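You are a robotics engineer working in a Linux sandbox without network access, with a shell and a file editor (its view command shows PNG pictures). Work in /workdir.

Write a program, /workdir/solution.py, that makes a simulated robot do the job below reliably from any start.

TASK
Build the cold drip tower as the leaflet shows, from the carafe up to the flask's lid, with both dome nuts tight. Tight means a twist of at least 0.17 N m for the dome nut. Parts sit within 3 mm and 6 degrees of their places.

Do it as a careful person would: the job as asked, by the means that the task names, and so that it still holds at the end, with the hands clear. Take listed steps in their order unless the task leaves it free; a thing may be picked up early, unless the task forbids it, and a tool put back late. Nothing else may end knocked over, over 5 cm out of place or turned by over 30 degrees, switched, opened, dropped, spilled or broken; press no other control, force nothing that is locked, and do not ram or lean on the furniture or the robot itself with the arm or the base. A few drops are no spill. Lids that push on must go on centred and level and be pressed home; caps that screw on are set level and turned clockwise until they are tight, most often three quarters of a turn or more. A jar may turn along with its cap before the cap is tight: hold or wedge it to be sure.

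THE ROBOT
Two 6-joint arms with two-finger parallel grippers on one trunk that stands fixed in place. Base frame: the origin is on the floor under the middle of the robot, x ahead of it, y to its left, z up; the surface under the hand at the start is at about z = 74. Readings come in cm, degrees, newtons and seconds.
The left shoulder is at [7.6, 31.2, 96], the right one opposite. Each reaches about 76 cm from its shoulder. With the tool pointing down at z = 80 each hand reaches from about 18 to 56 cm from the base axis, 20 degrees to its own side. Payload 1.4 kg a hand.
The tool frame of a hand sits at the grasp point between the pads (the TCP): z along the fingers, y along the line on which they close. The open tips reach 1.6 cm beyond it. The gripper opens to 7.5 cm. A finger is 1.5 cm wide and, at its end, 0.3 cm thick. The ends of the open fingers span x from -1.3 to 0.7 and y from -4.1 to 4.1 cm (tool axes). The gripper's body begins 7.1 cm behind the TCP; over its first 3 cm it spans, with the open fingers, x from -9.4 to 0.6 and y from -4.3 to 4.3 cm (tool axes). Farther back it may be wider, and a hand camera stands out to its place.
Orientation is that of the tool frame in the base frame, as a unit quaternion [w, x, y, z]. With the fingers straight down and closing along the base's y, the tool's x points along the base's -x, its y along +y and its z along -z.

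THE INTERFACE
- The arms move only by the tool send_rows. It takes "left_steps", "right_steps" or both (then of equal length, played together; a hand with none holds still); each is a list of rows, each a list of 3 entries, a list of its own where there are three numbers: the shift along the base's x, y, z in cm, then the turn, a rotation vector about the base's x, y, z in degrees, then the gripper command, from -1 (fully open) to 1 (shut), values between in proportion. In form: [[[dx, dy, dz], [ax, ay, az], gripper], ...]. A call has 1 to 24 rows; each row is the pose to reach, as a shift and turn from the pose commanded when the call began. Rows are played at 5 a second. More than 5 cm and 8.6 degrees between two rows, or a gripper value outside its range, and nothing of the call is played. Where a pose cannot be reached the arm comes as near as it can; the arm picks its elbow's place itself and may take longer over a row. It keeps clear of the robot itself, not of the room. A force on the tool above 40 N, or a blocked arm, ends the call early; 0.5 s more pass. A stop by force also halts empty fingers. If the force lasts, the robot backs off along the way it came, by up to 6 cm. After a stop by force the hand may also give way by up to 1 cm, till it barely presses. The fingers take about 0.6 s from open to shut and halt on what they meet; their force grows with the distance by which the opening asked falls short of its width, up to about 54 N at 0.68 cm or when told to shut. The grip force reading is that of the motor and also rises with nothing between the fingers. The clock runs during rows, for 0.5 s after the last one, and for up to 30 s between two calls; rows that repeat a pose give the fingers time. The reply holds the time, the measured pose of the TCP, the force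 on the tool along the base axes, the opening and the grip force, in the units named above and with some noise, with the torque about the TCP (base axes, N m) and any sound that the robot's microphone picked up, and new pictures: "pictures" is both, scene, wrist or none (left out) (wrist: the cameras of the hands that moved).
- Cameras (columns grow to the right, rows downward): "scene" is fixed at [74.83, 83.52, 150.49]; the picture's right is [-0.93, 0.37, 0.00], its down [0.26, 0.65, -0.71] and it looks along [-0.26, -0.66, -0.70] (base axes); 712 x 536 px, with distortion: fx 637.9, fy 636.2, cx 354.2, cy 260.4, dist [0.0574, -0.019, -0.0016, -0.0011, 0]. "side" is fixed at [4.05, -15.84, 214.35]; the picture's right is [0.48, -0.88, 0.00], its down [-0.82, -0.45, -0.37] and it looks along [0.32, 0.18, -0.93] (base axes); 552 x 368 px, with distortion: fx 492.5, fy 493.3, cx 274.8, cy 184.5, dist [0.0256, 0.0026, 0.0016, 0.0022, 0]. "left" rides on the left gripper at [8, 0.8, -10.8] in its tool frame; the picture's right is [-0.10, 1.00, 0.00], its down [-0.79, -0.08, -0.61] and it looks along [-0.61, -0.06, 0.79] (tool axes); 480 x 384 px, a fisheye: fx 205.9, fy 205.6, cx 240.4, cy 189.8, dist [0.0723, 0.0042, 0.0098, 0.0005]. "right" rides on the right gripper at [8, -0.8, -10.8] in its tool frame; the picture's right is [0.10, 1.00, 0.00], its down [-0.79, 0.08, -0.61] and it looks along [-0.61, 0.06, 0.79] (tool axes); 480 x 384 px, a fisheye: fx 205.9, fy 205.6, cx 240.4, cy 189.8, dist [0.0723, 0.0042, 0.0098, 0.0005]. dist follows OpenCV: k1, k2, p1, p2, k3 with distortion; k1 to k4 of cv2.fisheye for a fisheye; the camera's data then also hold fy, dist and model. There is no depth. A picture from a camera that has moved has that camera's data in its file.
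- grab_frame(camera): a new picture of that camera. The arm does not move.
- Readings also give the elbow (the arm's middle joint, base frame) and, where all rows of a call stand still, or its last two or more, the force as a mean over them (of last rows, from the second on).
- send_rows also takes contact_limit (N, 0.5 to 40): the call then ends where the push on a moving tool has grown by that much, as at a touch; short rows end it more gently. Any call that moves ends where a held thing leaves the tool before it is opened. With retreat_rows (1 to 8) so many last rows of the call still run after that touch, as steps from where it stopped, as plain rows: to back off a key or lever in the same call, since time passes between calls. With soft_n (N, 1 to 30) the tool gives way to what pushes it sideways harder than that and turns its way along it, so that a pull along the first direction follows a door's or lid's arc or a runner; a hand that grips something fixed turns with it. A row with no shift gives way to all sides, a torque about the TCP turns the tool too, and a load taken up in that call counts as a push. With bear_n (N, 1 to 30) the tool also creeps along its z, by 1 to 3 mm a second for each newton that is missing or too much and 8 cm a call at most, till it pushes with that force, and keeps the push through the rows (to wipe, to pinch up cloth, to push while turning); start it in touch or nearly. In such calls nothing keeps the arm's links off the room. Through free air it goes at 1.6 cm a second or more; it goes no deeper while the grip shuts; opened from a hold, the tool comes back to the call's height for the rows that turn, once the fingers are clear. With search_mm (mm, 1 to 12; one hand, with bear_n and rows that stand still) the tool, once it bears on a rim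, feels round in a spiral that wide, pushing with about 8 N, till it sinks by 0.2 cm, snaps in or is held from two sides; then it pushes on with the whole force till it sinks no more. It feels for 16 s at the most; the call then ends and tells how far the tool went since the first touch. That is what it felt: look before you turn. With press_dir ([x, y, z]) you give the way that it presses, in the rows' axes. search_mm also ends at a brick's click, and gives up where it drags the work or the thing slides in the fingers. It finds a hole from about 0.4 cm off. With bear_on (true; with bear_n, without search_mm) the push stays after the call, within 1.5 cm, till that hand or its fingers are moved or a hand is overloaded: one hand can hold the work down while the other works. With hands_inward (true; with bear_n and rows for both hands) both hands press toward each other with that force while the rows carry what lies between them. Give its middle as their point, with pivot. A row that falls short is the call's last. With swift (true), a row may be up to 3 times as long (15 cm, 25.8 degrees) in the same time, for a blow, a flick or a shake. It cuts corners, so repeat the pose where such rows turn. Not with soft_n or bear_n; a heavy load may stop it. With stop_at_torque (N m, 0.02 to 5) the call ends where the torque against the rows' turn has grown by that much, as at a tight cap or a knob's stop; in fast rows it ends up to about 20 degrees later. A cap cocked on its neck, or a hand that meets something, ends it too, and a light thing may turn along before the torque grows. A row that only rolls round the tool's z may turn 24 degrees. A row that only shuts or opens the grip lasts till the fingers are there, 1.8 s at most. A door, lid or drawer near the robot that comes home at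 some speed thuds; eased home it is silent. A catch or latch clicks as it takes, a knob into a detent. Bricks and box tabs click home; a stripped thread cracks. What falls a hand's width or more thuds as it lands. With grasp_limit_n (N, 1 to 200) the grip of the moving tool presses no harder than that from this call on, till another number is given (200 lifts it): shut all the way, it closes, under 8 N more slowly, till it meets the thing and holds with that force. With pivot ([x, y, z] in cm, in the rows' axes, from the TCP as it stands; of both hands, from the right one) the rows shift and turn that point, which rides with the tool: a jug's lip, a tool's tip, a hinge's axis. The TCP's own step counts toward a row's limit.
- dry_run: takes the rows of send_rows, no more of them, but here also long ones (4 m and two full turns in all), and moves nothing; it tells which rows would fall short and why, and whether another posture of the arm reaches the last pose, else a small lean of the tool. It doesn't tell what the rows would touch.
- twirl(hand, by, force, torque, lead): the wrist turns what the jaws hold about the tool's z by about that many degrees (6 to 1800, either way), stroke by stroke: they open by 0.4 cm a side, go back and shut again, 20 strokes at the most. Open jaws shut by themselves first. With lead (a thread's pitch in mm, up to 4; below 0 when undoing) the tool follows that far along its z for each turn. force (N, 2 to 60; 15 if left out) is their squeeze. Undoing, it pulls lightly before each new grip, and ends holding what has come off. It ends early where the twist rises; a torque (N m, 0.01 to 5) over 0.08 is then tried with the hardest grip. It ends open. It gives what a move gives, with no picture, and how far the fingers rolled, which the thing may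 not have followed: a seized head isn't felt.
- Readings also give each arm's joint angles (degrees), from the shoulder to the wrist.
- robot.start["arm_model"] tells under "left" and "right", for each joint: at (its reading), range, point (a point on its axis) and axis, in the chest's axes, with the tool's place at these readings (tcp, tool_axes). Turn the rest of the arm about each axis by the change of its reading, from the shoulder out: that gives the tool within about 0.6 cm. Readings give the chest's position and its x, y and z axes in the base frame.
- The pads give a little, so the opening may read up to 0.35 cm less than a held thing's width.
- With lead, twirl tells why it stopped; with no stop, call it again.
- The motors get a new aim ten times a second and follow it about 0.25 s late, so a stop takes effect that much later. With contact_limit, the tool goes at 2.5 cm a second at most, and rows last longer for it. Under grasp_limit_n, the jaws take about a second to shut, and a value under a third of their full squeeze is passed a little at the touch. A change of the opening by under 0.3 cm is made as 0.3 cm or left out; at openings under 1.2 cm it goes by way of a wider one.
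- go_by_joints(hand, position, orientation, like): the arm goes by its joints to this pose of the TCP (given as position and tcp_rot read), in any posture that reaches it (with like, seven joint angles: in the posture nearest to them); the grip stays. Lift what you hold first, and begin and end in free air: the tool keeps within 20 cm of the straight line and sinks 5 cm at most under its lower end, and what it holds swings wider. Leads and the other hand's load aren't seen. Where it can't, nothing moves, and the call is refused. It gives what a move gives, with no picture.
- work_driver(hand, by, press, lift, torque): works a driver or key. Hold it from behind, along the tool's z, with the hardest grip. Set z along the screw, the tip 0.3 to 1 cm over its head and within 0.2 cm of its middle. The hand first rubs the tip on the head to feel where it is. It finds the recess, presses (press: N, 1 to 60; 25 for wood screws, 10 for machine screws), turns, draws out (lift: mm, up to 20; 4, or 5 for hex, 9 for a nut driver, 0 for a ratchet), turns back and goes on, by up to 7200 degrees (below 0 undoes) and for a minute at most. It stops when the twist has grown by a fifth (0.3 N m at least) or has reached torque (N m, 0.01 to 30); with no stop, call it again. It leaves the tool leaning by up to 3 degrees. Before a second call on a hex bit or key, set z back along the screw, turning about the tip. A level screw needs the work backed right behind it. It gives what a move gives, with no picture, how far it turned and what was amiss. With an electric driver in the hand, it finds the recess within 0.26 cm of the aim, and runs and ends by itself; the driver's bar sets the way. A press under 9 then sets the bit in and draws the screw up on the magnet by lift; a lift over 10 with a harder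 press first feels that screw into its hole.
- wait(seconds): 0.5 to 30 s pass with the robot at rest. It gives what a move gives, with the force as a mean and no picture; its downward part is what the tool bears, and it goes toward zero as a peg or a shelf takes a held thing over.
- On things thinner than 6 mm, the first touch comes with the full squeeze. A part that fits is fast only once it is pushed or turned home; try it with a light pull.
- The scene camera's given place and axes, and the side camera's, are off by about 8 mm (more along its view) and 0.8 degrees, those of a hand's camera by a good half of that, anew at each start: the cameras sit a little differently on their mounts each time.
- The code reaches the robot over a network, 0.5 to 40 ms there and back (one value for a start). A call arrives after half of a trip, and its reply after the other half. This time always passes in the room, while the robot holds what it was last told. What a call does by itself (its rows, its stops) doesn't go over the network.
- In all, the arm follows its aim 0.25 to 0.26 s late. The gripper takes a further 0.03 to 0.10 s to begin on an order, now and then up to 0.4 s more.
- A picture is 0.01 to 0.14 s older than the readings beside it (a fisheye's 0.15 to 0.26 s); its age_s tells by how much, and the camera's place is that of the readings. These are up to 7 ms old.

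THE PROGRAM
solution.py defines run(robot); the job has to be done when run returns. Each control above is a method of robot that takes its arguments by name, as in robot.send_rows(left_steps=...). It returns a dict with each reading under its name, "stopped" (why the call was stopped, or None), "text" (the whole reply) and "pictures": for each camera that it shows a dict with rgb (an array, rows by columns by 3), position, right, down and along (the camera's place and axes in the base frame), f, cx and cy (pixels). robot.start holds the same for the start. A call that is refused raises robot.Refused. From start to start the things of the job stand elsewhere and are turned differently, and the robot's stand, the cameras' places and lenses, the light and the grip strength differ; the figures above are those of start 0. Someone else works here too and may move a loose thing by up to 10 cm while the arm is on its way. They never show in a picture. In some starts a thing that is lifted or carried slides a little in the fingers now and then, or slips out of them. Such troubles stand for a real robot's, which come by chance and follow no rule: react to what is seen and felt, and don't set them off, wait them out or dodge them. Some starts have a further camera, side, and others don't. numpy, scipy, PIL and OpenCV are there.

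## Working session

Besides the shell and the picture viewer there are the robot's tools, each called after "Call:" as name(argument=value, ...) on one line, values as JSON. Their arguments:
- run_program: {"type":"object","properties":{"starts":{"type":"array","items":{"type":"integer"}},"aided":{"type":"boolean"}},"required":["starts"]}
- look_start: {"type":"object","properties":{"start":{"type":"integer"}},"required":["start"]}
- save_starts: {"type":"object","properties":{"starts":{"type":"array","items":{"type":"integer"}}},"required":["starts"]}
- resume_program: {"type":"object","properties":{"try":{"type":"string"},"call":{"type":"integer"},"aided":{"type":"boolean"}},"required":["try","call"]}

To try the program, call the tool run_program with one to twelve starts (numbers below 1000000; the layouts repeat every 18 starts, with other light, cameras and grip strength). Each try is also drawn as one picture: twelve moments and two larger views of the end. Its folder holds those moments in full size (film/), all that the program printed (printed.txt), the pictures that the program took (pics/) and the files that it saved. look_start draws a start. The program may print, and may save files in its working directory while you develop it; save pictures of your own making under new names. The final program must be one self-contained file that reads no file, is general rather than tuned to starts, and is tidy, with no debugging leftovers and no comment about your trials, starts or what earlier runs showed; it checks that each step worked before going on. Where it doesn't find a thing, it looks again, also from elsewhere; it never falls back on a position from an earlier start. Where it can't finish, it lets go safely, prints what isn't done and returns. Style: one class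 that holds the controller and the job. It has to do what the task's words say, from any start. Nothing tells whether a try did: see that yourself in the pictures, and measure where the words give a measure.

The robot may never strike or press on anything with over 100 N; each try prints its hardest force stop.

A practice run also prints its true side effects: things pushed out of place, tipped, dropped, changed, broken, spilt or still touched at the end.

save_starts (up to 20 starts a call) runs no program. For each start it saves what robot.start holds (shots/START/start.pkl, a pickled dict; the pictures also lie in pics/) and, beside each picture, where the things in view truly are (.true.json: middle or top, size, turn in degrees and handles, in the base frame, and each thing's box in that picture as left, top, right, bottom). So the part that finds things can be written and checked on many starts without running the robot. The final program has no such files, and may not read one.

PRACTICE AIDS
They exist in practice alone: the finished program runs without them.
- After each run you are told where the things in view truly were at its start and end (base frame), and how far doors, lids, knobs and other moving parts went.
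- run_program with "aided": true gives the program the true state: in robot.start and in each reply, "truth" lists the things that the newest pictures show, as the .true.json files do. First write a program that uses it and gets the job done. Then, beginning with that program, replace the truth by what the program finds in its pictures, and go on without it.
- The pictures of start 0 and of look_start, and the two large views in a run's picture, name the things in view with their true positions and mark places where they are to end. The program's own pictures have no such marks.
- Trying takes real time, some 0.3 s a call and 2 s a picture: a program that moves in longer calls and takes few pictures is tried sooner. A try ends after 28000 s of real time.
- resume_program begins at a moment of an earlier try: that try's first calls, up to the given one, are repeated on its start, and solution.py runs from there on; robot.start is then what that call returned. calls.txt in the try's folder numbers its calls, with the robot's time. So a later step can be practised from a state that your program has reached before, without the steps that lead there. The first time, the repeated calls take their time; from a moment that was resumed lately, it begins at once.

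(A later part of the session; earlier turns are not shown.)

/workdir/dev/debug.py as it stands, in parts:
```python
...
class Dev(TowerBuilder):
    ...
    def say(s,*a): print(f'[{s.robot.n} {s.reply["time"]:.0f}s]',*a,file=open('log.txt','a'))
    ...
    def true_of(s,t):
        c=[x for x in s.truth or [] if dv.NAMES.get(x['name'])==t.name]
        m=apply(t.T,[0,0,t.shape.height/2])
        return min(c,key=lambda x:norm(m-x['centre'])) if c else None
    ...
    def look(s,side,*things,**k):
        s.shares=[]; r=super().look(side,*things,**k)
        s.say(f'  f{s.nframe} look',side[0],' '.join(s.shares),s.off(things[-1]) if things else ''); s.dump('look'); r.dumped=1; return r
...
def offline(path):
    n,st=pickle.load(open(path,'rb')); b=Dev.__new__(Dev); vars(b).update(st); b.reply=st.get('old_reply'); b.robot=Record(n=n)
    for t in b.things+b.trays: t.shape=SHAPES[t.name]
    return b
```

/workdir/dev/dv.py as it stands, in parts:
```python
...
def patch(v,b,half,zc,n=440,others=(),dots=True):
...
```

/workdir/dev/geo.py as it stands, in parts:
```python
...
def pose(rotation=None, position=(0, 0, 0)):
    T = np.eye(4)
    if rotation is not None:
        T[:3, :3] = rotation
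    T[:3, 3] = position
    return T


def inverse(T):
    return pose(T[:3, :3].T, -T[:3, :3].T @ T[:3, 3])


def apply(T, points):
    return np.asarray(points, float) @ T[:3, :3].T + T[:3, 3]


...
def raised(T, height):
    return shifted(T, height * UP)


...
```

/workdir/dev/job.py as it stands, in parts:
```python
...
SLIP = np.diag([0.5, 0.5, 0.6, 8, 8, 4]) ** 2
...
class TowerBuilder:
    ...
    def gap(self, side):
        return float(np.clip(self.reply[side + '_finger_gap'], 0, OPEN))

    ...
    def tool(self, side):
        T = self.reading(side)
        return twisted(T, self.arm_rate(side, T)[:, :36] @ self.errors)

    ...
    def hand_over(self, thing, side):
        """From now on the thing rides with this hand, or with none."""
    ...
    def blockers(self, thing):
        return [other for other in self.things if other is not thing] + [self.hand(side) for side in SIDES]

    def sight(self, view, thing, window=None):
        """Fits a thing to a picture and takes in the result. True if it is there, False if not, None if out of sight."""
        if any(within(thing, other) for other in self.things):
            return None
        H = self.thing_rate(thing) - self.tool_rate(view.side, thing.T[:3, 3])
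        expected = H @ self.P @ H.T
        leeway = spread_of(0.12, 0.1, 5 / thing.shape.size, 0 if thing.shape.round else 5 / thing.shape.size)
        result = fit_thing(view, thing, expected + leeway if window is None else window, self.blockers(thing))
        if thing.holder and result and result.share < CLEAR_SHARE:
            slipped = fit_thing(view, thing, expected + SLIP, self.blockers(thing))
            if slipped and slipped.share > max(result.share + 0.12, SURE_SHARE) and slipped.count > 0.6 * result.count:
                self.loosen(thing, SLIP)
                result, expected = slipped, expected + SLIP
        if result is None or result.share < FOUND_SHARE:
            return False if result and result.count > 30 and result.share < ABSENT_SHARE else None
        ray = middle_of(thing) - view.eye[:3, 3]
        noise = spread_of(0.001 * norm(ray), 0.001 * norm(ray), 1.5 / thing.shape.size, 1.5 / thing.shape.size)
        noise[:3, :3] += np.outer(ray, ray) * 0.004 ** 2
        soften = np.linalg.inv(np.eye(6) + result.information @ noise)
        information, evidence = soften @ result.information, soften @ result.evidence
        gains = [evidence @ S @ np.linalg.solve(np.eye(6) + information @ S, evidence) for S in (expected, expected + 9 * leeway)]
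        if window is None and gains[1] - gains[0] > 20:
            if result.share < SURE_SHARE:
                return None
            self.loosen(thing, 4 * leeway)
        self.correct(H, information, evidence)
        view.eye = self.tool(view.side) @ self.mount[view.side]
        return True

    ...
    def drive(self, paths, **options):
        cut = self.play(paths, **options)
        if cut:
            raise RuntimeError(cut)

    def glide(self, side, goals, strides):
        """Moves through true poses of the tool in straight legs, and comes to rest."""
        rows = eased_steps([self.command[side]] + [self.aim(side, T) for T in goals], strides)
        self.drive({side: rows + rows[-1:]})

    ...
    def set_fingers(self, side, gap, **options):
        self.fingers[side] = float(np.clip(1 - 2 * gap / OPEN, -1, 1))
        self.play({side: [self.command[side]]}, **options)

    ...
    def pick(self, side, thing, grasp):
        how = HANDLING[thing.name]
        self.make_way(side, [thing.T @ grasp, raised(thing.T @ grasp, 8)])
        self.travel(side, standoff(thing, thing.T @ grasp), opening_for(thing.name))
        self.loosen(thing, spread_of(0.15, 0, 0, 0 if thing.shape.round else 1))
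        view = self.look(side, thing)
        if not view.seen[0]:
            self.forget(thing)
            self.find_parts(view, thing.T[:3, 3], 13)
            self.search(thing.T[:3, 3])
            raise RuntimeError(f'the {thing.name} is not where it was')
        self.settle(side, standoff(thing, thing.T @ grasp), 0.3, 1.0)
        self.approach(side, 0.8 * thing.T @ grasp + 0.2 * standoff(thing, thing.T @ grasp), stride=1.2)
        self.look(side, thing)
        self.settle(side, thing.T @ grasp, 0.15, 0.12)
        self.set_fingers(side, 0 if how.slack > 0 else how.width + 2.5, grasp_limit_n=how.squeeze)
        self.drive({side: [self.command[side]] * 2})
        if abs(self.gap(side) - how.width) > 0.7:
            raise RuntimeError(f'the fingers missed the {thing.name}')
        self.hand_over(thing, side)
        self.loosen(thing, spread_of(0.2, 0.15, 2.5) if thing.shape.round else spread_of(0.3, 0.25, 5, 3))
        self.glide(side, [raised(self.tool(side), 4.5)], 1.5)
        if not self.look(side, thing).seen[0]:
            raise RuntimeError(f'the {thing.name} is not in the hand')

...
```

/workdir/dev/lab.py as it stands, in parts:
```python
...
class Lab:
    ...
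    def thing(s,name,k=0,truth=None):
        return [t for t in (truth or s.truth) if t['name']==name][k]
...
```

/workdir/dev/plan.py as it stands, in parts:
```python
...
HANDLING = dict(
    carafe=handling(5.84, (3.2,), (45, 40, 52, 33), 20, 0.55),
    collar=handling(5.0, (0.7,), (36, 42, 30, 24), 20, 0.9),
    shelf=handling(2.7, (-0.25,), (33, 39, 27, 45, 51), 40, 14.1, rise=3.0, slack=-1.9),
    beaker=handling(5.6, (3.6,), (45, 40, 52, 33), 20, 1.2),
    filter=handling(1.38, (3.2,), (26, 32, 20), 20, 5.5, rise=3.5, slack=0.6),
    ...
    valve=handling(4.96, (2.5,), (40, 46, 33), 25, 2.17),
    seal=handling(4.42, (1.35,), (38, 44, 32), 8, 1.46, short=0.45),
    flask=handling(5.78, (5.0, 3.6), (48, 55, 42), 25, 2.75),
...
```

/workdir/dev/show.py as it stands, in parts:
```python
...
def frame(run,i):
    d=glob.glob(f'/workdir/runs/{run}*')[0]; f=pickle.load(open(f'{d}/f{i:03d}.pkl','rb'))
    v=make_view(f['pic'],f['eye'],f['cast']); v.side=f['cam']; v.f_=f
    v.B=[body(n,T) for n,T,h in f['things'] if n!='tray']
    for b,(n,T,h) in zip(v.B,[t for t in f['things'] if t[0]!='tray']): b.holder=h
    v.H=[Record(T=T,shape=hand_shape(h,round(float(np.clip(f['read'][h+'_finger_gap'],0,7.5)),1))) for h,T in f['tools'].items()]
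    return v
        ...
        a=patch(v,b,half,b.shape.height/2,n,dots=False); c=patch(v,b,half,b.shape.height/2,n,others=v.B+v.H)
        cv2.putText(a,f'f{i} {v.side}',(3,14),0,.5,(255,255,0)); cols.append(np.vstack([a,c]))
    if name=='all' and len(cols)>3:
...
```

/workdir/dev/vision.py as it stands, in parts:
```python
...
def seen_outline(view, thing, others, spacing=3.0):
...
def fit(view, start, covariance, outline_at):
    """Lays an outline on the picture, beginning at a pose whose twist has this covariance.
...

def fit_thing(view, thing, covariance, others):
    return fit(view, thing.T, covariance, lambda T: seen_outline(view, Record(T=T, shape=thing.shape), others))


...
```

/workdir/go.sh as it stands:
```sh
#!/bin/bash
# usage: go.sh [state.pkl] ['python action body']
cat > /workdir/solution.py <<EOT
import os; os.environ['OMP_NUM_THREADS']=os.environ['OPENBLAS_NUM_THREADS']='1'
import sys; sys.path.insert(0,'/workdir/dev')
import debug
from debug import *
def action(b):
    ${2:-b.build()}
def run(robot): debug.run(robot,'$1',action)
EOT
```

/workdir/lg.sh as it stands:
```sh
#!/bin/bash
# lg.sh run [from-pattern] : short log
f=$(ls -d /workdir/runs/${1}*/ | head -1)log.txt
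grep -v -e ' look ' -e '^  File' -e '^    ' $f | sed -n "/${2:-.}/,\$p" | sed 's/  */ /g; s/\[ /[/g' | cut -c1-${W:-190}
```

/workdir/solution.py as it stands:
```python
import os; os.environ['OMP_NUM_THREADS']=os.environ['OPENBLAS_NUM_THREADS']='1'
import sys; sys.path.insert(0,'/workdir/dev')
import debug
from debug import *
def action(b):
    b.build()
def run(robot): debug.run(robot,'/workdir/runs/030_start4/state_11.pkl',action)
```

Call:
resume_program(try="030_start4", call=605, aided=true)

```text
start 4: the program ran to its end; ended at 815 s after 40 calls; force stops 0; side effects: tower seal is still touched; picture: runs/032_start4/film.png
truly, at the start (base frame, cm): drip tower base middle [43.0, 4.6, 87.8], turned 84.0 degrees; small carafe middle [46.5, 45.6, 78.7], turned -89.0 degrees; drip collar middle [37.0, 45.5, 75.5], turned -89.0 degrees; tower shelf middle [54.3, -20.3, 75.9], turned 100.0 degrees; tower shelf middle [41.3, -23.1, 76.2], turned -89.0 degrees; spacer tube middle [33.9, -13.3, 79.6], turned -89.0 degrees; spacer tube middle [34.3, -33.3, 79.6], turned -89.0 degrees; grounds beaker middle [46.7, 37.1, 78.0], turned -89.0 degrees; stem filter middle [37.2, 37.0, 76.7], turned -89.0 degrees; spreader dish middle [37.3, 28.5, 75.2], turned -89.0 degrees; drip valve middle [32.6, -23.3, 76.4], turned -89.0 degrees; flask seal middle [27.6, 41.3, 75.5], turned -89.0 degrees; water flask middle [46.8, 28.6, 79.1], turned -89.0 degrees; flask lid middle [27.7, 32.3, 75.9], turned -89.0 degrees; dome nut middle [28.2, -15.9, 75.6], turned 91.0 degrees; dome nut middle [28.6, -30.9, 75.6], turned 91.0 degrees
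truly, at the end (base frame, cm): drip tower base middle [43.1, 4.6, 87.8], turned 84.0 degrees; small carafe middle [43.1, 4.6, 79.9], turned -78.0 degrees; drip collar middle [43.2, 4.6, 84.4], turned -106.0 degrees; tower shelf middle [43.1, 4.6, 99.8], turned 84.0 degrees; tower shelf middle [43.0, 4.7, 88.1], turned -96.0 degrees; spacer tube middle [43.9, 12.3, 93.9], turned -64.0 degrees; spacer tube middle [42.3, -3.1, 93.9], turned -7.0 degrees; grounds beaker middle [42.9, 4.6, 91.1], turned -67.0 degrees; stem filter middle [42.8, 4.7, 91.4], turned -133.0 degrees; spreader dish middle [43.1, 4.6, 94.9], turned -89.0 degrees; drip valve middle [43.1, 4.5, 100.2], turned -96.0 degrees; flask seal middle [27.5, 41.3, 75.6], turned -88.0 degrees; water flask middle [46.8, 28.6, 79.1], turned -89.0 degrees; flask lid middle [27.7, 32.3, 75.9], turned -89.0 degrees; dome nut middle [43.9, 12.4, 101.6], turned 106.0 degrees; dome nut middle [42.3, -3.1, 101.6], turned 32.0 degrees
RuntimeError('the fingers missed the seal') at part 13
parts 12 wall 79 cpu 6
```

```bash
cd /workdir; W=170 ./lg.sh 032
```

```text
[605 762s] == saved 11
[605 762s] pick valve right az 40 tilt 39
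[615 774s] gap 4.94 grip moved [-0.14 0. -0.05 -0.04 -0.36 0.42]
[615 774s] seat valve
[619 785s] miss [1.34 0.82 -3.86 1.76 -1.29 0. ] true [-1.3 -0.7 2.9] F [-1.5, -1.4, -3.5] lag [0.2 0.27 1.23] gap 4.94
[622 787s] miss [0.3 0.33 -2.23 1.56 -1.72 0. ] true [-0.2 -0.2 1.2] F [1.8, 1.3, -0.2] lag [0.17 0.22 1.39] gap 4.94
[625 788s] miss [-0.07 0.04 -2.52 0.44 -0.59 0. ] true [0.1 0. 1.5] F [2.2, 2.1, -0.5] lag [0.11 0.19 1.7 ] gap 4.94
[628 790s] miss [0.03 0.19 -1.55 0.1 -0.15 0. ] true [0. -0.1 0.5] F [6.0, 5.1, 1.1] lag [0.09 0.4 1.58] gap 4.94
[631 792s] miss [-0. 0.07 -0.1 -0.65 0.45 0. ] true [0. -0.1 -0.9] F [0.8, 1.5, -1.6] lag [0.16 0.29 1.38] gap 4.94
[632 794s] let go
[636 796s] check valv:0.79/58 err[0.22 -0.52 0.01] lean 0.7/0
[636 796s] miss [0.05 0.12 0.04 0.49 -0.56 0. ] true [0. -0.1 -1. ] F [2.1, 0.7, 0.5] lag [-0.32 0.12 0.41] gap 6.32
[636 796s] == saved 12
[636 796s] pick seal left az 107 tilt 37
Traceback (most recent call last):
RuntimeError: the fingers missed the seal
[645 814s] == saved end
```

```bash
cd /workdir/dev; python3 - <<'E'
from debug import *
b=offline('/workdir/runs/032_start4/state_end.pkl')
print('\n'.join(l for l in b.reply['text'].split('\n') if l.startswith('left')))
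E
tail -22 ../runs/032_start4/log.txt | grep look; tail -12 ../runs/032_start4/calls.txt; python3 - <<'E'
import cv2,glob
fs=sorted(glob.glob('/workdir/runs/032_start4/film/*')); print(fs[-4:])
E
```

```text
left_position: [27.3, 41.58, 77.88]
left_tcp_rot: [-0.244, 0.748, -0.578, -0.216]
left_contact_force: [0.1, -0.1, 0.3]
left_mean force: [0.55, -0.01, 0.58]
left_torque: [0.0, 0.01, 0.01]
left_finger_gap: 3.46
left_gripper_force: 8.3
left_joint angles: [-12.7, 10.1, 0.0, 150.0, 13.1, 127.4, 89.6]
left_elbow: [12.5, 31.5, 122.02]
left joints allow a turn about the tool's z of: [220.0, -20.0]
634 796.4 s send_rows
635 796.4 s grab_frame
636 796.6 s grab_frame
637 802.5 s send_rows
638 807.4 s send_rows
639 807.4 s grab_frame
640 808.4 s send_rows
641 809.5 s send_rows
642 809.6 s grab_frame
643 810.6 s send_rows
644 813.1 s send_rows
645 814.5 s send_rows
['/workdir/runs/032_start4/film/08_802s.png', '/workdir/runs/032_start4/film/09_815s.png', '/workdir/runs/032_start4/film/10_815s.png', '/workdir/runs/032_start4/film/11_815s.png']
```

```bash
cd /workdir; cat > dev/seal1.py <<'E'
from debug import *
def test(b):
    side='left'; s=[t for t in b.things if t.name=='seal'][0]
    b.hand_over(s,side); b.glide(side,[raised(b.tool(side),4)],1.5)
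    b.look(side); b.say(b.gap(side),b.true_of(s))
    for g in (3.8,4.1):
        b.set_fingers(side,g); b.drive({side:[b.command[side]]*2}); b.look(side); b.say(b.gap(side),b.reply['left_gripper_force'],b.true_of(s))
E
./go.sh /workdir/runs/032_start4/state_end.pkl 'import seal1; seal1.test(b)'
```

```text
(no output)
```

Call:
resume_program(try="032_start4", call=645, aided=true)

```text
start 4: the program ran to its end; ended at 820 s after 8 calls; force stops 0; side effects: none; picture: runs/033_start4/film.png
truly, at the start (base frame, cm): drip tower base middle [43.0, 4.6, 87.8], turned 84.0 degrees; small carafe middle [46.5, 45.6, 78.7], turned -89.0 degrees; drip collar middle [37.0, 45.5, 75.5], turned -89.0 degrees; tower shelf middle [54.3, -20.3, 75.9], turned 100.0 degrees; tower shelf middle [41.3, -23.1, 76.2], turned -89.0 degrees; spacer tube middle [33.9, -13.3, 79.6], turned -89.0 degrees; spacer tube middle [34.3, -33.3, 79.6], turned -89.0 degrees; grounds beaker middle [46.7, 37.1, 78.0], turned -89.0 degrees; stem filter middle [37.2, 37.0, 76.7], turned -89.0 degrees; spreader dish middle [37.3, 28.5, 75.2], turned -89.0 degrees; drip valve middle [32.6, -23.3, 76.4], turned -89.0 degrees; flask seal middle [27.6, 41.3, 75.5], turned -89.0 degrees; water flask middle [46.8, 28.6, 79.1], turned -89.0 degrees; flask lid middle [27.7, 32.3, 75.9], turned -89.0 degrees; dome nut middle [28.2, -15.9, 75.6], turned 91.0 degrees; dome nut middle [28.6, -30.9, 75.6], turned 91.0 degrees
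truly, at the end (base frame, cm): drip tower base middle [43.1, 4.6, 87.8], turned 84.0 degrees; small carafe middle [43.1, 4.6, 79.9], turned -78.0 degrees; drip collar middle [43.2, 4.6, 84.4], turned -106.0 degrees; tower shelf middle [43.1, 4.6, 99.8], turned 84.0 degrees; tower shelf middle [43.0, 4.7, 88.1], turned -96.0 degrees; spacer tube middle [43.9, 12.3, 93.9], turned -64.0 degrees; spacer tube middle [42.3, -3.1, 93.9], turned -7.0 degrees; grounds beaker middle [42.9, 4.6, 91.1], turned -67.0 degrees; stem filter middle [42.8, 4.7, 91.4], turned -133.0 degrees; spreader dish middle [43.1, 4.6, 94.9], turned -89.0 degrees; drip valve middle [43.1, 4.5, 100.2], turned -96.0 degrees; flask seal middle [27.2, 41.3, 75.5], turned -88.0 degrees; water flask middle [46.8, 28.6, 79.1], turned -89.0 degrees; flask lid middle [27.7, 32.3, 75.9], turned -89.0 degrees; dome nut middle [43.9, 12.4, 101.6], turned 106.0 degrees; dome nut middle [42.3, -3.1, 101.6], turned 32.0 degrees
parts 12 wall 7 cpu 1
```

```bash
cd /workdir; cat runs/033*/log.txt | cut -c1-250; cd dev; python3 show.py 033 seal 3.5 $(ls ../runs/033_start4/f*.pkl | sed 's/.*\/f0*\([0-9]*\).pkl/\1/')
```

```text
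[647 816s]   f276 look l lid:0.86/59 
[647 816s] 3.46 {'name': 'flask seal', 'centre': [27.2, 41.3, 79.3], 'size': [4.4, 4.4, 2.3], 'yaw': -88.0, 'tilt': 1, 'foot_top_z': [78.1, 80.4]}
[650 818s]   f277 look l lid:0.87/60 
[650 818s] 3.77 0.0 {'name': 'flask seal', 'centre': [27.2, 41.3, 75.5], 'size': [4.4, 4.4, 2.3], 'yaw': -88.0, 'tilt': 0, 'foot_top_z': [74.4, 76.7]}
[653 820s]   f278 look l lid:0.88/59 
[653 820s] 4.06 0.1 {'name': 'flask seal', 'centre': [27.2, 41.3, 75.5], 'size': [4.4, 4.4, 2.3], 'yaw': -88.0, 'tilt': 0, 'foot_top_z': [74.4, 76.7]}
```

View /workdir/v/s.png

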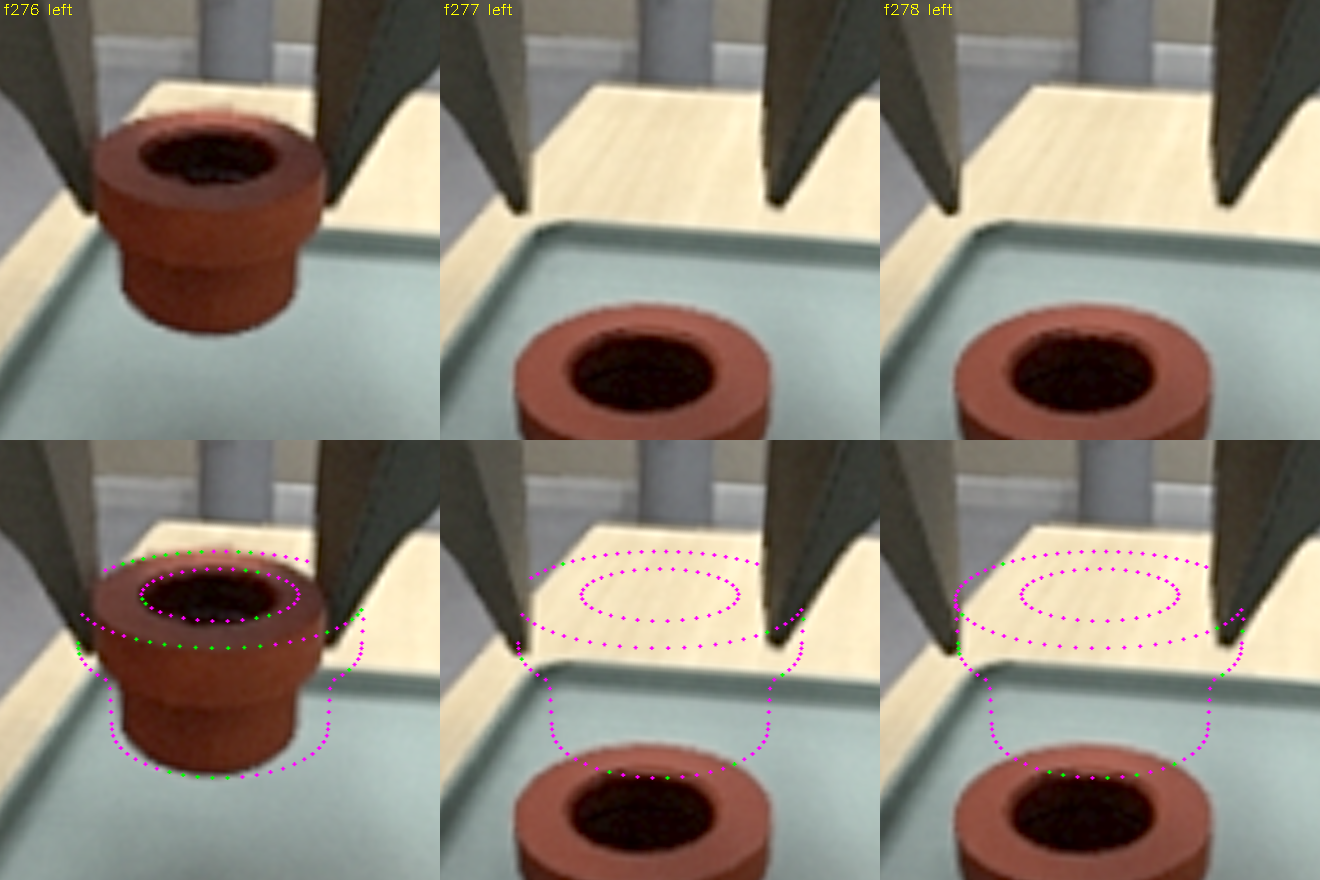

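```bash
cd /workdir/dev
python3 - <<'E'
g=open('geo.py').read()
g=g.replace("    return pose(T[:3, :3].T, -T[:3, :3].T @ T[:3, 3])","    return np.linalg.inv(T)")
open('geo.py','w').write(g)
v=open('vision.py').read()
v=v.replace('''def fit_thing(view, thing, covariance, others):
    return fit(view, thing.T, covariance, lambda T: seen_outline(view, Record(T=T, shape=thing.shape), others))
''','''def fit_thing(view, thing, covariance, others, squash=np.eye(4)):
    def outline_at(T):
        points, *rest = seen_outline(view, Record(T=T @ squash, shape=thing.shape), others)
        return [apply(squash, points), *rest]

    return fit(view, thing.T, covariance, outline_at)
''')
open('vision.py','w').write(v)
j=open('job.py').read()
j=j.replace("else window, self.blockers(thing))","else window, self.blockers(thing), self.squash(thing))").replace("expected + SLIP, self.blockers(thing))","expected + SLIP, self.blockers(thing), self.squash(thing))")
j=j.replace("    def sight(self",'''    def squash(self, thing):
        """The rubber seal gets narrower between the fingers."""
        if thing.name != 'seal' or not thing.holder:
            return np.eye(4)
        across = thing.grip[1, :3]
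        return pose(np.eye(3) - max(1 - (self.gap(thing.holder) + 0.1) / HANDLING['seal'].width, 0) * np.outer(across, across))

    def sight(self''')
j=j.replace("if abs(self.gap(side) - how.width) > 0.7:","if abs(self.gap(side) - how.width) > (1.4 if thing.name == 'seal' else 0.8):")
open('job.py','w').write(j)
p=open('plan.py').read()
p=p.replace("(38, 44, 32), 8, 1.46","(38, 44, 32), 5, 1.46")
open('plan.py','w').write(p)
E
cd ..; ./go.sh /workdir/runs/032_start4/state_12.pkl 'b.build()'
```

```text
(no output)
```

Call:
resume_program(try="032_start4", call=636, aided=true)

```text
start 4: the program ran to its end; ended at 965 s after 174 calls; force stops 0; side effects: none; picture: runs/034_start4/film.png
truly, at the start (base frame, cm): drip tower base middle [43.0, 4.6, 87.8], turned 84.0 degrees; small carafe middle [46.5, 45.6, 78.7], turned -89.0 degrees; drip collar middle [37.0, 45.5, 75.5], turned -89.0 degrees; tower shelf middle [54.3, -20.3, 75.9], turned 100.0 degrees; tower shelf middle [41.3, -23.1, 76.2], turned -89.0 degrees; spacer tube middle [33.9, -13.3, 79.6], turned -89.0 degrees; spacer tube middle [34.3, -33.3, 79.6], turned -89.0 degrees; grounds beaker middle [46.7, 37.1, 78.0], turned -89.0 degrees; stem filter middle [37.2, 37.0, 76.7], turned -89.0 degrees; spreader dish middle [37.3, 28.5, 75.2], turned -89.0 degrees; drip valve middle [32.6, -23.3, 76.4], turned -89.0 degrees; flask seal middle [27.6, 41.3, 75.5], turned -89.0 degrees; water flask middle [46.8, 28.6, 79.1], turned -89.0 degrees; flask lid middle [27.7, 32.3, 75.9], turned -89.0 degrees; dome nut middle [28.2, -15.9, 75.6], turned 91.0 degrees; dome nut middle [28.6, -30.9, 75.6], turned 91.0 degrees
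truly, at the end (base frame, cm): drip tower base middle [43.1, 4.6, 87.8], turned 84.0 degrees; small carafe middle [43.1, 4.6, 79.9], turned -78.0 degrees; drip collar middle [43.2, 4.6, 84.4], turned -106.0 degrees; tower shelf middle [43.1, 4.6, 99.8], turned 84.0 degrees; tower shelf middle [43.0, 4.7, 88.1], turned -96.0 degrees; spacer tube middle [43.9, 12.3, 93.9], turned -64.0 degrees; spacer tube middle [42.3, -3.1, 93.9], turned -7.0 degrees; grounds beaker middle [42.9, 4.6, 91.1], turned -67.0 degrees; stem filter middle [42.8, 4.7, 91.4], turned -133.0 degrees; spreader dish middle [43.1, 4.6, 94.9], turned -89.0 degrees; drip valve middle [43.0, 4.7, 100.2], turned -94.0 degrees; flask seal middle [43.0, 4.6, 102.7], turned 135.0 degrees; water flask middle [43.0, 4.4, 106.7], turned -122.0 degrees; flask lid middle [42.9, 4.1, 112.3], turned 169.0 degrees; dome nut middle [43.9, 12.4, 101.6], turned 106.0 degrees; dome nut middle [42.3, -3.1, 101.6], turned 32.0 degrees
parts 15 wall 389 cpu 22
```

```bash
cd /workdir; W=170 ./lg.sh 034; grep -o "seal:[^ ]*" runs/034*/log.txt | tr '\n' ' '
```

```text
[636 797s] == saved 12
[636 797s] pick seal left az 107 tilt 37
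[647 815s] gap 3.82 grip moved [-0.13 0.01 -0.15 -1.17 -1.05 -1.46]
[647 815s] seat seal
[652 825s] miss [1.23 -1.48 -4.25 -1.72 -0.56 0. ] true [-1.3 1.4 6.75] F [-1.9, 1.2, -1.8] lag [-0.06 -0.54 0.43] gap 3.82
[655 827s] miss [0.01 -0.23 -2.92 -0.89 0.13 0. ] true [-0.1 0.3 5.35] F [0.9, -0.6, 0.0] lag [0.04 -0.15 0.04] gap 3.82
[658 828s] miss [0.01 0.01 -1.78 -0.48 -0.18 0. ] true [-0.1 0. 4.25] F [1.1, -1.5, 1.3] lag [-0.03 -0.16 0.44] gap 3.82
[661 830s] miss [0. -0. -1.39 -0.14 0.53 0. ] true [-0.1 0. 3.85] F [-0.4, -0.5, 2.2] lag [0.03 -0.2 -0.22] gap 3.82
[664 832s] miss [0.02 -0.01 -1.4 -0.38 0.49 0. ] true [-0.1 0. 3.85] F [0.2, -1.0, 3.5] lag [0.03 -0.16 -0.21] gap 3.82
[664 832s] wiggle (3.0, 0.25)
[667 836s] miss [0.08 -0.06 -1.37 0.22 0.3 -0. ] true [0. 0. 3.85] F [0.1, -0.3, 1.2] lag [-0.6 0.24 -1.05] gap 3.82
[667 836s] wiggle (4.5, 0.4)
[670 840s] miss [0.1 -0.06 -1.23 0.17 -0.55 0. ] true [0. 0. 3.65] F [1.3, -0.5, 3.6] lag [-0.87 0.6 -1.71] gap 3.82
[674 843s] miss [0.22 0.06 -0.89 9.4 -1.6 0. ] true [-0.4 0.2 3.65] F [1.8, -0.6, -0.9] lag [0.15 -0.39 1.23] gap 3.82
[677 845s] miss [-0.24 -0.14 -2.32 1.3 0.08 -0. ] true [-0.4 -0.3 3.65] F [-1.4, 1.8, -4.1] lag [0.3 -0.4 1.08] gap 3.82
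[680 846s] miss [-0.23 -0.01 -2.11 0.1 0.77 -0. ] true [-0.4 -0.2 3.65] F [0.0, 1.0, -2.8] lag [0.23 -0.32 0.95] gap 3.82
[683 848s] miss [-0.08 -0.12 -1.92 -0.48 0.27 0. ] true [-0.5 -0.3 3.65] F [0.6, 0.3, -1.9] lag [0.15 -0.39 0.84] gap 3.82
[686 849s] miss [-0. -0.05 -1.88 -0.35 -0.03 0. ] true [-0.4 -0.3 3.65] F [-0.4, 0.2, -1.7] lag [0.12 -0.43 0.77] gap 3.82
[689 851s] miss [0.26 0.38 -1.24 -5.38 5.74 0. ] true [-0.4 -0.3 3.55] F [2.5, -2.2, 1.6] lag [-0. -0.37 0.77] gap 3.82
[692 853s] miss [-0.02 0.06 -0.99 -0.68 1.43 0. ] true [-0.1 0. 3.65] F [-1.3, 1.5, -3.2] lag [0.25 -0.3 0.62] gap 3.82
[692 853s] wiggle (3.0, 0.25)
[695 857s] miss [0.01 0.02 -1. -0.31 0.72 0. ] true [-0.1 0. 3.65] F [-0.4, -0.8, 0.4] lag [-0.28 0.05 -0.38] gap 3.82
[695 857s] wiggle (4.5, 0.4)
[698 861s] miss [0.02 0. -1.03 -0.14 0.56 0. ] true [-0.1 0. 3.65] F [1.7, -1.1, 4.3] lag [-0.52 0.13 -1.05] gap 3.82
[702 864s] miss [0.35 -0.2 -1.31 -1.59 -1.1 0. ] true [-0.2 0.1 3.65] F [2.1, -0.8, -0.4] lag [0.29 -0.32 0.97] gap 3.82
[705 866s] miss [0.32 -0.19 -1.23 -0.27 -0.34 0. ] true [-0.2 0.1 3.65] F [0.4, -0.2, -2.2] lag [0.31 -0.26 1.44] gap 3.82
[708 867s] miss [-0.34 0.11 -2.6 3.32 4.67 -0. ] true [-0.4 0.2 3.65] F [-2.3, 1.0, -3.0] lag [0.28 -0.23 0.79] gap 3.82
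[711 869s] miss [0.12 0.04 -1.37 0.47 0.75 -0. ] true [-0.1 0. 3.65] F [-1.8, 1.7, -3.8] lag [0.15 -0.15 0.81] gap 3.82
[714 870s] miss [0.05 -0.03 -1.19 0.64 0.61 -0. ] true [-0.1 0. 3.65] F [-6.4, 2.8, -6.9] lag [0.17 -0.18 0.7 ] gap 3.82
[717 872s] miss [0.03 0.01 -0.63 0.41 0.15 -0. ] true [0. 0. 3.65] F [-1.0, 0.3, -3.1] lag [0.19 -0.13 0.8 ] gap 3.82
[720 873s] miss [0.08 -0.14 0.51 -0.47 -1.38 0. ] true [0. 0. 3.65] F [2.5, -1.2, 1.4] lag [0.31 -0.19 0.93] gap 3.82
[721 875s] let go
[725 877s] check seal:- err[0.38 -0.71 0.99] lean 0.1/1
[725 877s] miss [-0. -0.03 0.21 0.05 0.09 -0. ] true [0. 0. 3.65] F [3.8, -3.3, 3.7] lag [0.06 -0.23 0.25] gap 5.82
[725 877s] == saved 13
[725 877s] pick flask left az -4 tilt 48
[736 892s] gap 5.75 grip moved [-0.15 0.01 0.01 0.24 -0.98 0.17]
[736 892s] seat flask
[739 898s] miss [1.39 -0.93 -4.86 -1.83 -1.24 0. ] true [-1.4 0.6 5.4] F [1.2, -1.8, 2.3] lag [0.1 -0.11 0.81] gap 5.75
[742 899s] miss [0.36 -0.46 -3.62 -1.25 -0.94 0. ] true [-0.4 0.2 4.2] F [0.9, -1.4, 0.8] lag [0.23 -0.26 0.7 ] gap 5.75
[745 900s] miss [0.1 -0.11 -3.18 -0.61 -0.36 0. ] true [-0.1 -0.1 3.8] F [3.7, -2.8, 2.7] lag [0.26 -0.27 0.89] gap 5.75
[748 902s] miss [-0.18 0.09 -3.31 0.01 0.15 -0. ] true [0.1 -0.3 3.9] F [0.6, -1.3, 0.3] lag [0.14 -0.22 0.89] gap 5.75
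[751 903s] miss [-0.04 -0.01 -3.11 0.06 0.12 -0. ] true [-0.1 -0.2 3.7] F [2.1, -1.2, 0.5] lag [0.13 -0.21 0.95] gap 5.75
[754 905s] miss [-0. 0.02 -1.99 -0.06 -0.05 0. ] true [-0.1 -0.2 2.6] F [1.7, -0.8, 0.2] lag [0.16 -0.18 0.98] gap 5.75
[757 907s] miss [-0.19 0.17 -0.83 1.29 1.31 -0. ] true [-0.1 0. 1.5] F [-0.1, 0.4, 0.4] lag [0.13 -0.22 -0.13] gap 5.75
[760 908s] miss [-0.19 0.18 -0.59 1.03 1.08 -0. ] true [-0.1 -0.1 1.4] F [-1.2, 0.9, -1.6] lag [0.15 -0.17 0.04] gap 5.75
[760 908s] wiggle (3.0, 0.25)
[763 912s] miss [0.07 -0.03 -0.18 0.09 -0.5 0. ] true [0. -0.1 1. ] F [0.0, -0.5, -0.5] lag [-0.52 0.3 -0.53] gap 5.75
[764 914s] let go
[768 917s] check flas:0.90/67 err[0.44 -0.61 -0.08] lean 3.2/5
[768 917s] miss [-0.04 -0.06 0.4 -3.24 -0.07 0. ] true [0.1 -0.3 0.4] F [2.7, -2.2, 1.3] lag [-0.21 0.01 -0.05] gap 7.15
[768 917s] == saved 14
[768 917s] pick lid left az 66 tilt 43
[783 940s] gap 1.48 grip moved [0.02 0.03 -0. -0.23 -0. 0.52]
[783 940s] seat lid
[787 949s] miss [1.15 -0.86 -3.8 0.6 0.19 -0. ] true [-1.1 0.4 12.5] F [-1.7, 1.3, -2.2] lag [-0.1 -0.15 -0.12] gap 1.48
[790 951s] miss [-0.29 -0.37 -1.79 -0.66 -0.32 0. ] true [0.4 -0.1 10.4] F [1.8, -0.7, 1.3] lag [-0.22 -0.19 0.42] gap 1.48
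[793 952s] miss [-0.1 -0.02 -1.24 0.08 0.25 -0. ] true [0.1 -0.4 9.9] F [2.5, -1.7, 3.0] lag [-0.26 -0.21 0.51] gap 1.48
[796 953s] miss [-0. -0.08 -1.14 -0.02 0.21 0. ] true [0. -0.4 9.8] F [1.3, -0.1, 2.1] lag [-0.25 -0.28 0.53] gap 1.48
[799 955s] miss [0.07 -0. -0.28 0.54 0.64 -0. ] true [0. -0.4 9. ] F [0.9, -0.9, 3.0] lag [-0.14 -0.28 0.21] gap 1.48
[802 956s] miss [0.06 0. -0.28 0.35 1.35 -0. ] true [0. -0.4 9. ] F [-1.2, 0.6, -0.6] lag [-0.11 -0.34 -0.04] gap 1.48
[802 956s] wiggle (3.0, 0.25)
[805 960s] miss [0.26 -0.21 -0.2 -0.78 -1.11 0. ] true [-0.1 -0.3 8.9] F [1.4, -0.9, 3.2] lag [-0.43 -0.13 -0.91] gap 1.48
[806 962s] let go
[810 965s] check lid:0.85/56 err[0.35 -0.52 0.16] lean 1.8/3
[810 965s] miss [0.13 0.01 -0.12 -1.69 -0.49 0. ] true [-0.1 -0.3 8.8] F [1.1, -0.6, 2.3] lag [-0.02 -0.03 0.29] gap 2.96
seal:0.88/136 seal:0.79/146 seal:0.86/140 seal:0.81/144 seal:0.89/35 seal:0.76/145 seal:0.87/35 seal:0.75/145 seal:0.80/35 seal:0.81/108 seal:0.88/24 seal:0.70/111 seal:0.90/23 seal:0.79/95 seal:0.87/24 seal:0.83/119 seal:0.81/25 seal:0.58/149 seal:0.58/30 seal:0.55/137 seal:0.58/34 seal:0.53/137 seal:0.73/34 seal:0.54/141 seal:0.67/33 seal:0.55/138 seal:0.71/33 seal:0.65/120 seal:0.81/28 seal:0.68/116 seal:0.90/22 seal:0.62/117 seal:0.93/22 seal:0.66/117 seal:0.95/22 seal:0.59/144 seal:0.71/25 seal:0.63/145 seal:0.82/25 seal:0.55/144 seal:0.59/37 seal:0.55/137 seal:0.91/25 seal:0.60/137 seal:0.87/26 seal:0.61/114 seal:0.95/22 seal:0.68/98 seal:0.79/14 seal:- seal:- seal:- seal:- seal:- seal:- seal:- seal:- seal:- seal:- seal:- seal:0.32/29 seal:- seal:0.23/28 seal:- seal:0.32/27 seal:- seal:0.23/32 seal:- seal:0.44/29 seal:- 
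```

```bash
cd /workdir/dev; grep -n "look" ../runs/034*/log.txt | tail -22 | cut -c1-150; python3 - <<'E'
from show import *
import glob
ids=sorted(int(p[-7:-4]) for p in glob.glob('/workdir/runs/034_start4/f*.pkl')); print(ids[0],ids[-1])
E
ls /workdir/v | head -50
```

```text
119:[763 912s]   f346 look r shel:0.76/102 shel:0.84/72 base:0.92/30 spac:0.94/43 seal:- flas:0.85/29 err[ 0.47 -0.57 -0.09] lean 0.5/1
122:[767 917s]   f347 look l shel:0.82/144 shel:0.90/50 base:0.97/11 spac:0.91/32 seal:0.44/29 err[ 0.49 -0.7   1.2 ] lean 0.1/5
123:[768 917s]   f348 look r shel:0.77/102 shel:0.89/72 base:0.96/31 spac:0.94/43 seal:- err[ 0.49 -0.7   1.2 ] lean 0.1/5
128:[773 930s]   f350 look l lid:0.84/156 err[ 0.04 -0.47  0.18] lean 0.8/0
129:[776 933s]   f351 look l lid:0.79/158 err[ 0.03 -0.49  0.18] lean 0.7/0
130:[783 940s]   f352 look l lid:0.88/110 err[ 0.01 -0.41  0.17] lean 1.2/1
133:[786 949s]   f353 look l shel:0.79/67 shel:- base:- spac:- flas:0.90/143 lid:0.85/111 err[ 0.44 -0.47 -0.03] lean 0.9/1
134:[787 949s]   f354 look r shel:0.79/101 shel:0.89/72 base:0.90/32 spac:0.90/43 flas:0.91/67 lid:0.66/77 err[ 0.38 -0.46  0.08] lean 0.6/1
136:[789 951s]   f355 look l shel:0.79/77 shel:- base:- spac:- flas:0.92/120 lid:0.84/116 err[ 0.34 -0.56  0.15] lean 1.0/2
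137:[790 951s]   f356 look r shel:0.78/101 shel:0.87/72 base:0.94/32 spac:0.97/43 flas:0.91/67 lid:0.72/70 err[ 0.29 -0.53  0.18] lean 0.7/2
139:[792 952s]   f357 look l shel:0.77/81 shel:- base:- spac:- flas:0.95/111 lid:0.82/116 err[ 0.38 -0.6   0.12] lean 0.1/1
140:[793 952s]   f358 look r shel:0.81/101 shel:0.93/72 base:0.94/32 spac:0.95/43 flas:0.84/67 lid:0.79/56 err[ 0.36 -0.58  0.13] lean 0.3/1
142:[795 953s]   f359 look l shel:0.77/82 shel:- base:- spac:- flas:0.96/106 lid:0.79/116 err[ 0.37 -0.54  0.11] lean 0.1/1
143:[796 953s]   f360 look r shel:0.81/100 shel:0.89/72 base:0.90/33 spac:0.96/43 flas:0.90/66 lid:0.71/55 err[ 0.35 -0.53  0.13] lean 0.2/1
145:[798 955s]   f361 look l shel:0.73/88 shel:- base:- spac:- flas:0.92/87 lid:0.86/91 err[ 0.33 -0.64  0.03] lean 0.6/1
146:[799 955s]   f362 look r shel:0.81/100 shel:0.87/72 base:0.91/33 spac:0.92/43 flas:0.82/51 lid:0.76/40 err[ 0.26 -0.6   0.07] lean 0.8/1
148:[801 956s]   f363 look l shel:0.74/90 shel:- base:- spac:- flas:0.91/74 lid:0.61/120 err[ 0.3  -0.65  0.04] lean 1.1/1
149:[802 956s]   f364 look r shel:0.83/101 shel:0.91/72 base:0.94/33 spac:0.95/43 flas:0.82/51 lid:0.84/39 err[ 0.24 -0.61  0.07] lean 1.4/1
152:[804 960s]   f365 look l shel:0.73/95 shel:- base:- spac:- flas:0.93/71 lid:0.72/119 err[ 0.39 -0.69  0.15] lean 1.7/2
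153:[805 960s]   f366 look r shel:0.81/100 shel:0.91/72 base:0.95/33 spac:0.88/43 flas:0.83/52 lid:0.73/39 err[ 0.28 -0.6   0.18] lean 1.4/2
156:[809 965s]   f367 look l shel:0.85/118 shel:0.82/39 base:0.89/13 spac:0.85/13 flas:0.91/76 err[ 0.41 -0.55 -0.04] lean 3.2/3
157:[810 965s]   f368 look r shel:0.80/100 shel:0.87/72 base:0.94/33 spac:0.87/43 flas:0.94/48 err[ 0.38 -0.54 -0.  ] lean 2.9/3
274 369
filter.png
leaf10.png
s.png
s1.png
scenes0.png
scenes1.png
valve.png
```

```bash
cd /workdir/dev; python3 - <<'E'
from show import *
cols=[]
for i,nm,half,zc in((282,'valve',4,4),(284,'valve',4,4),(332,'valve',4,4),(347,'valve',5,5),(348,'valve',5,5)):
    v=frame('034',i); b=[b for b in v.B if b.name==nm][0]
    a=patch(v,b,half,zc,350,dots=False); cv2.putText(a,f'f{i} {v.side}',(3,14),0,.5,(255,255,0)); cols.append(a)
cv2.imwrite('/workdir/v/s.png',np.hstack(cols)[...,::-1])
E
```

```text
(no output)
```

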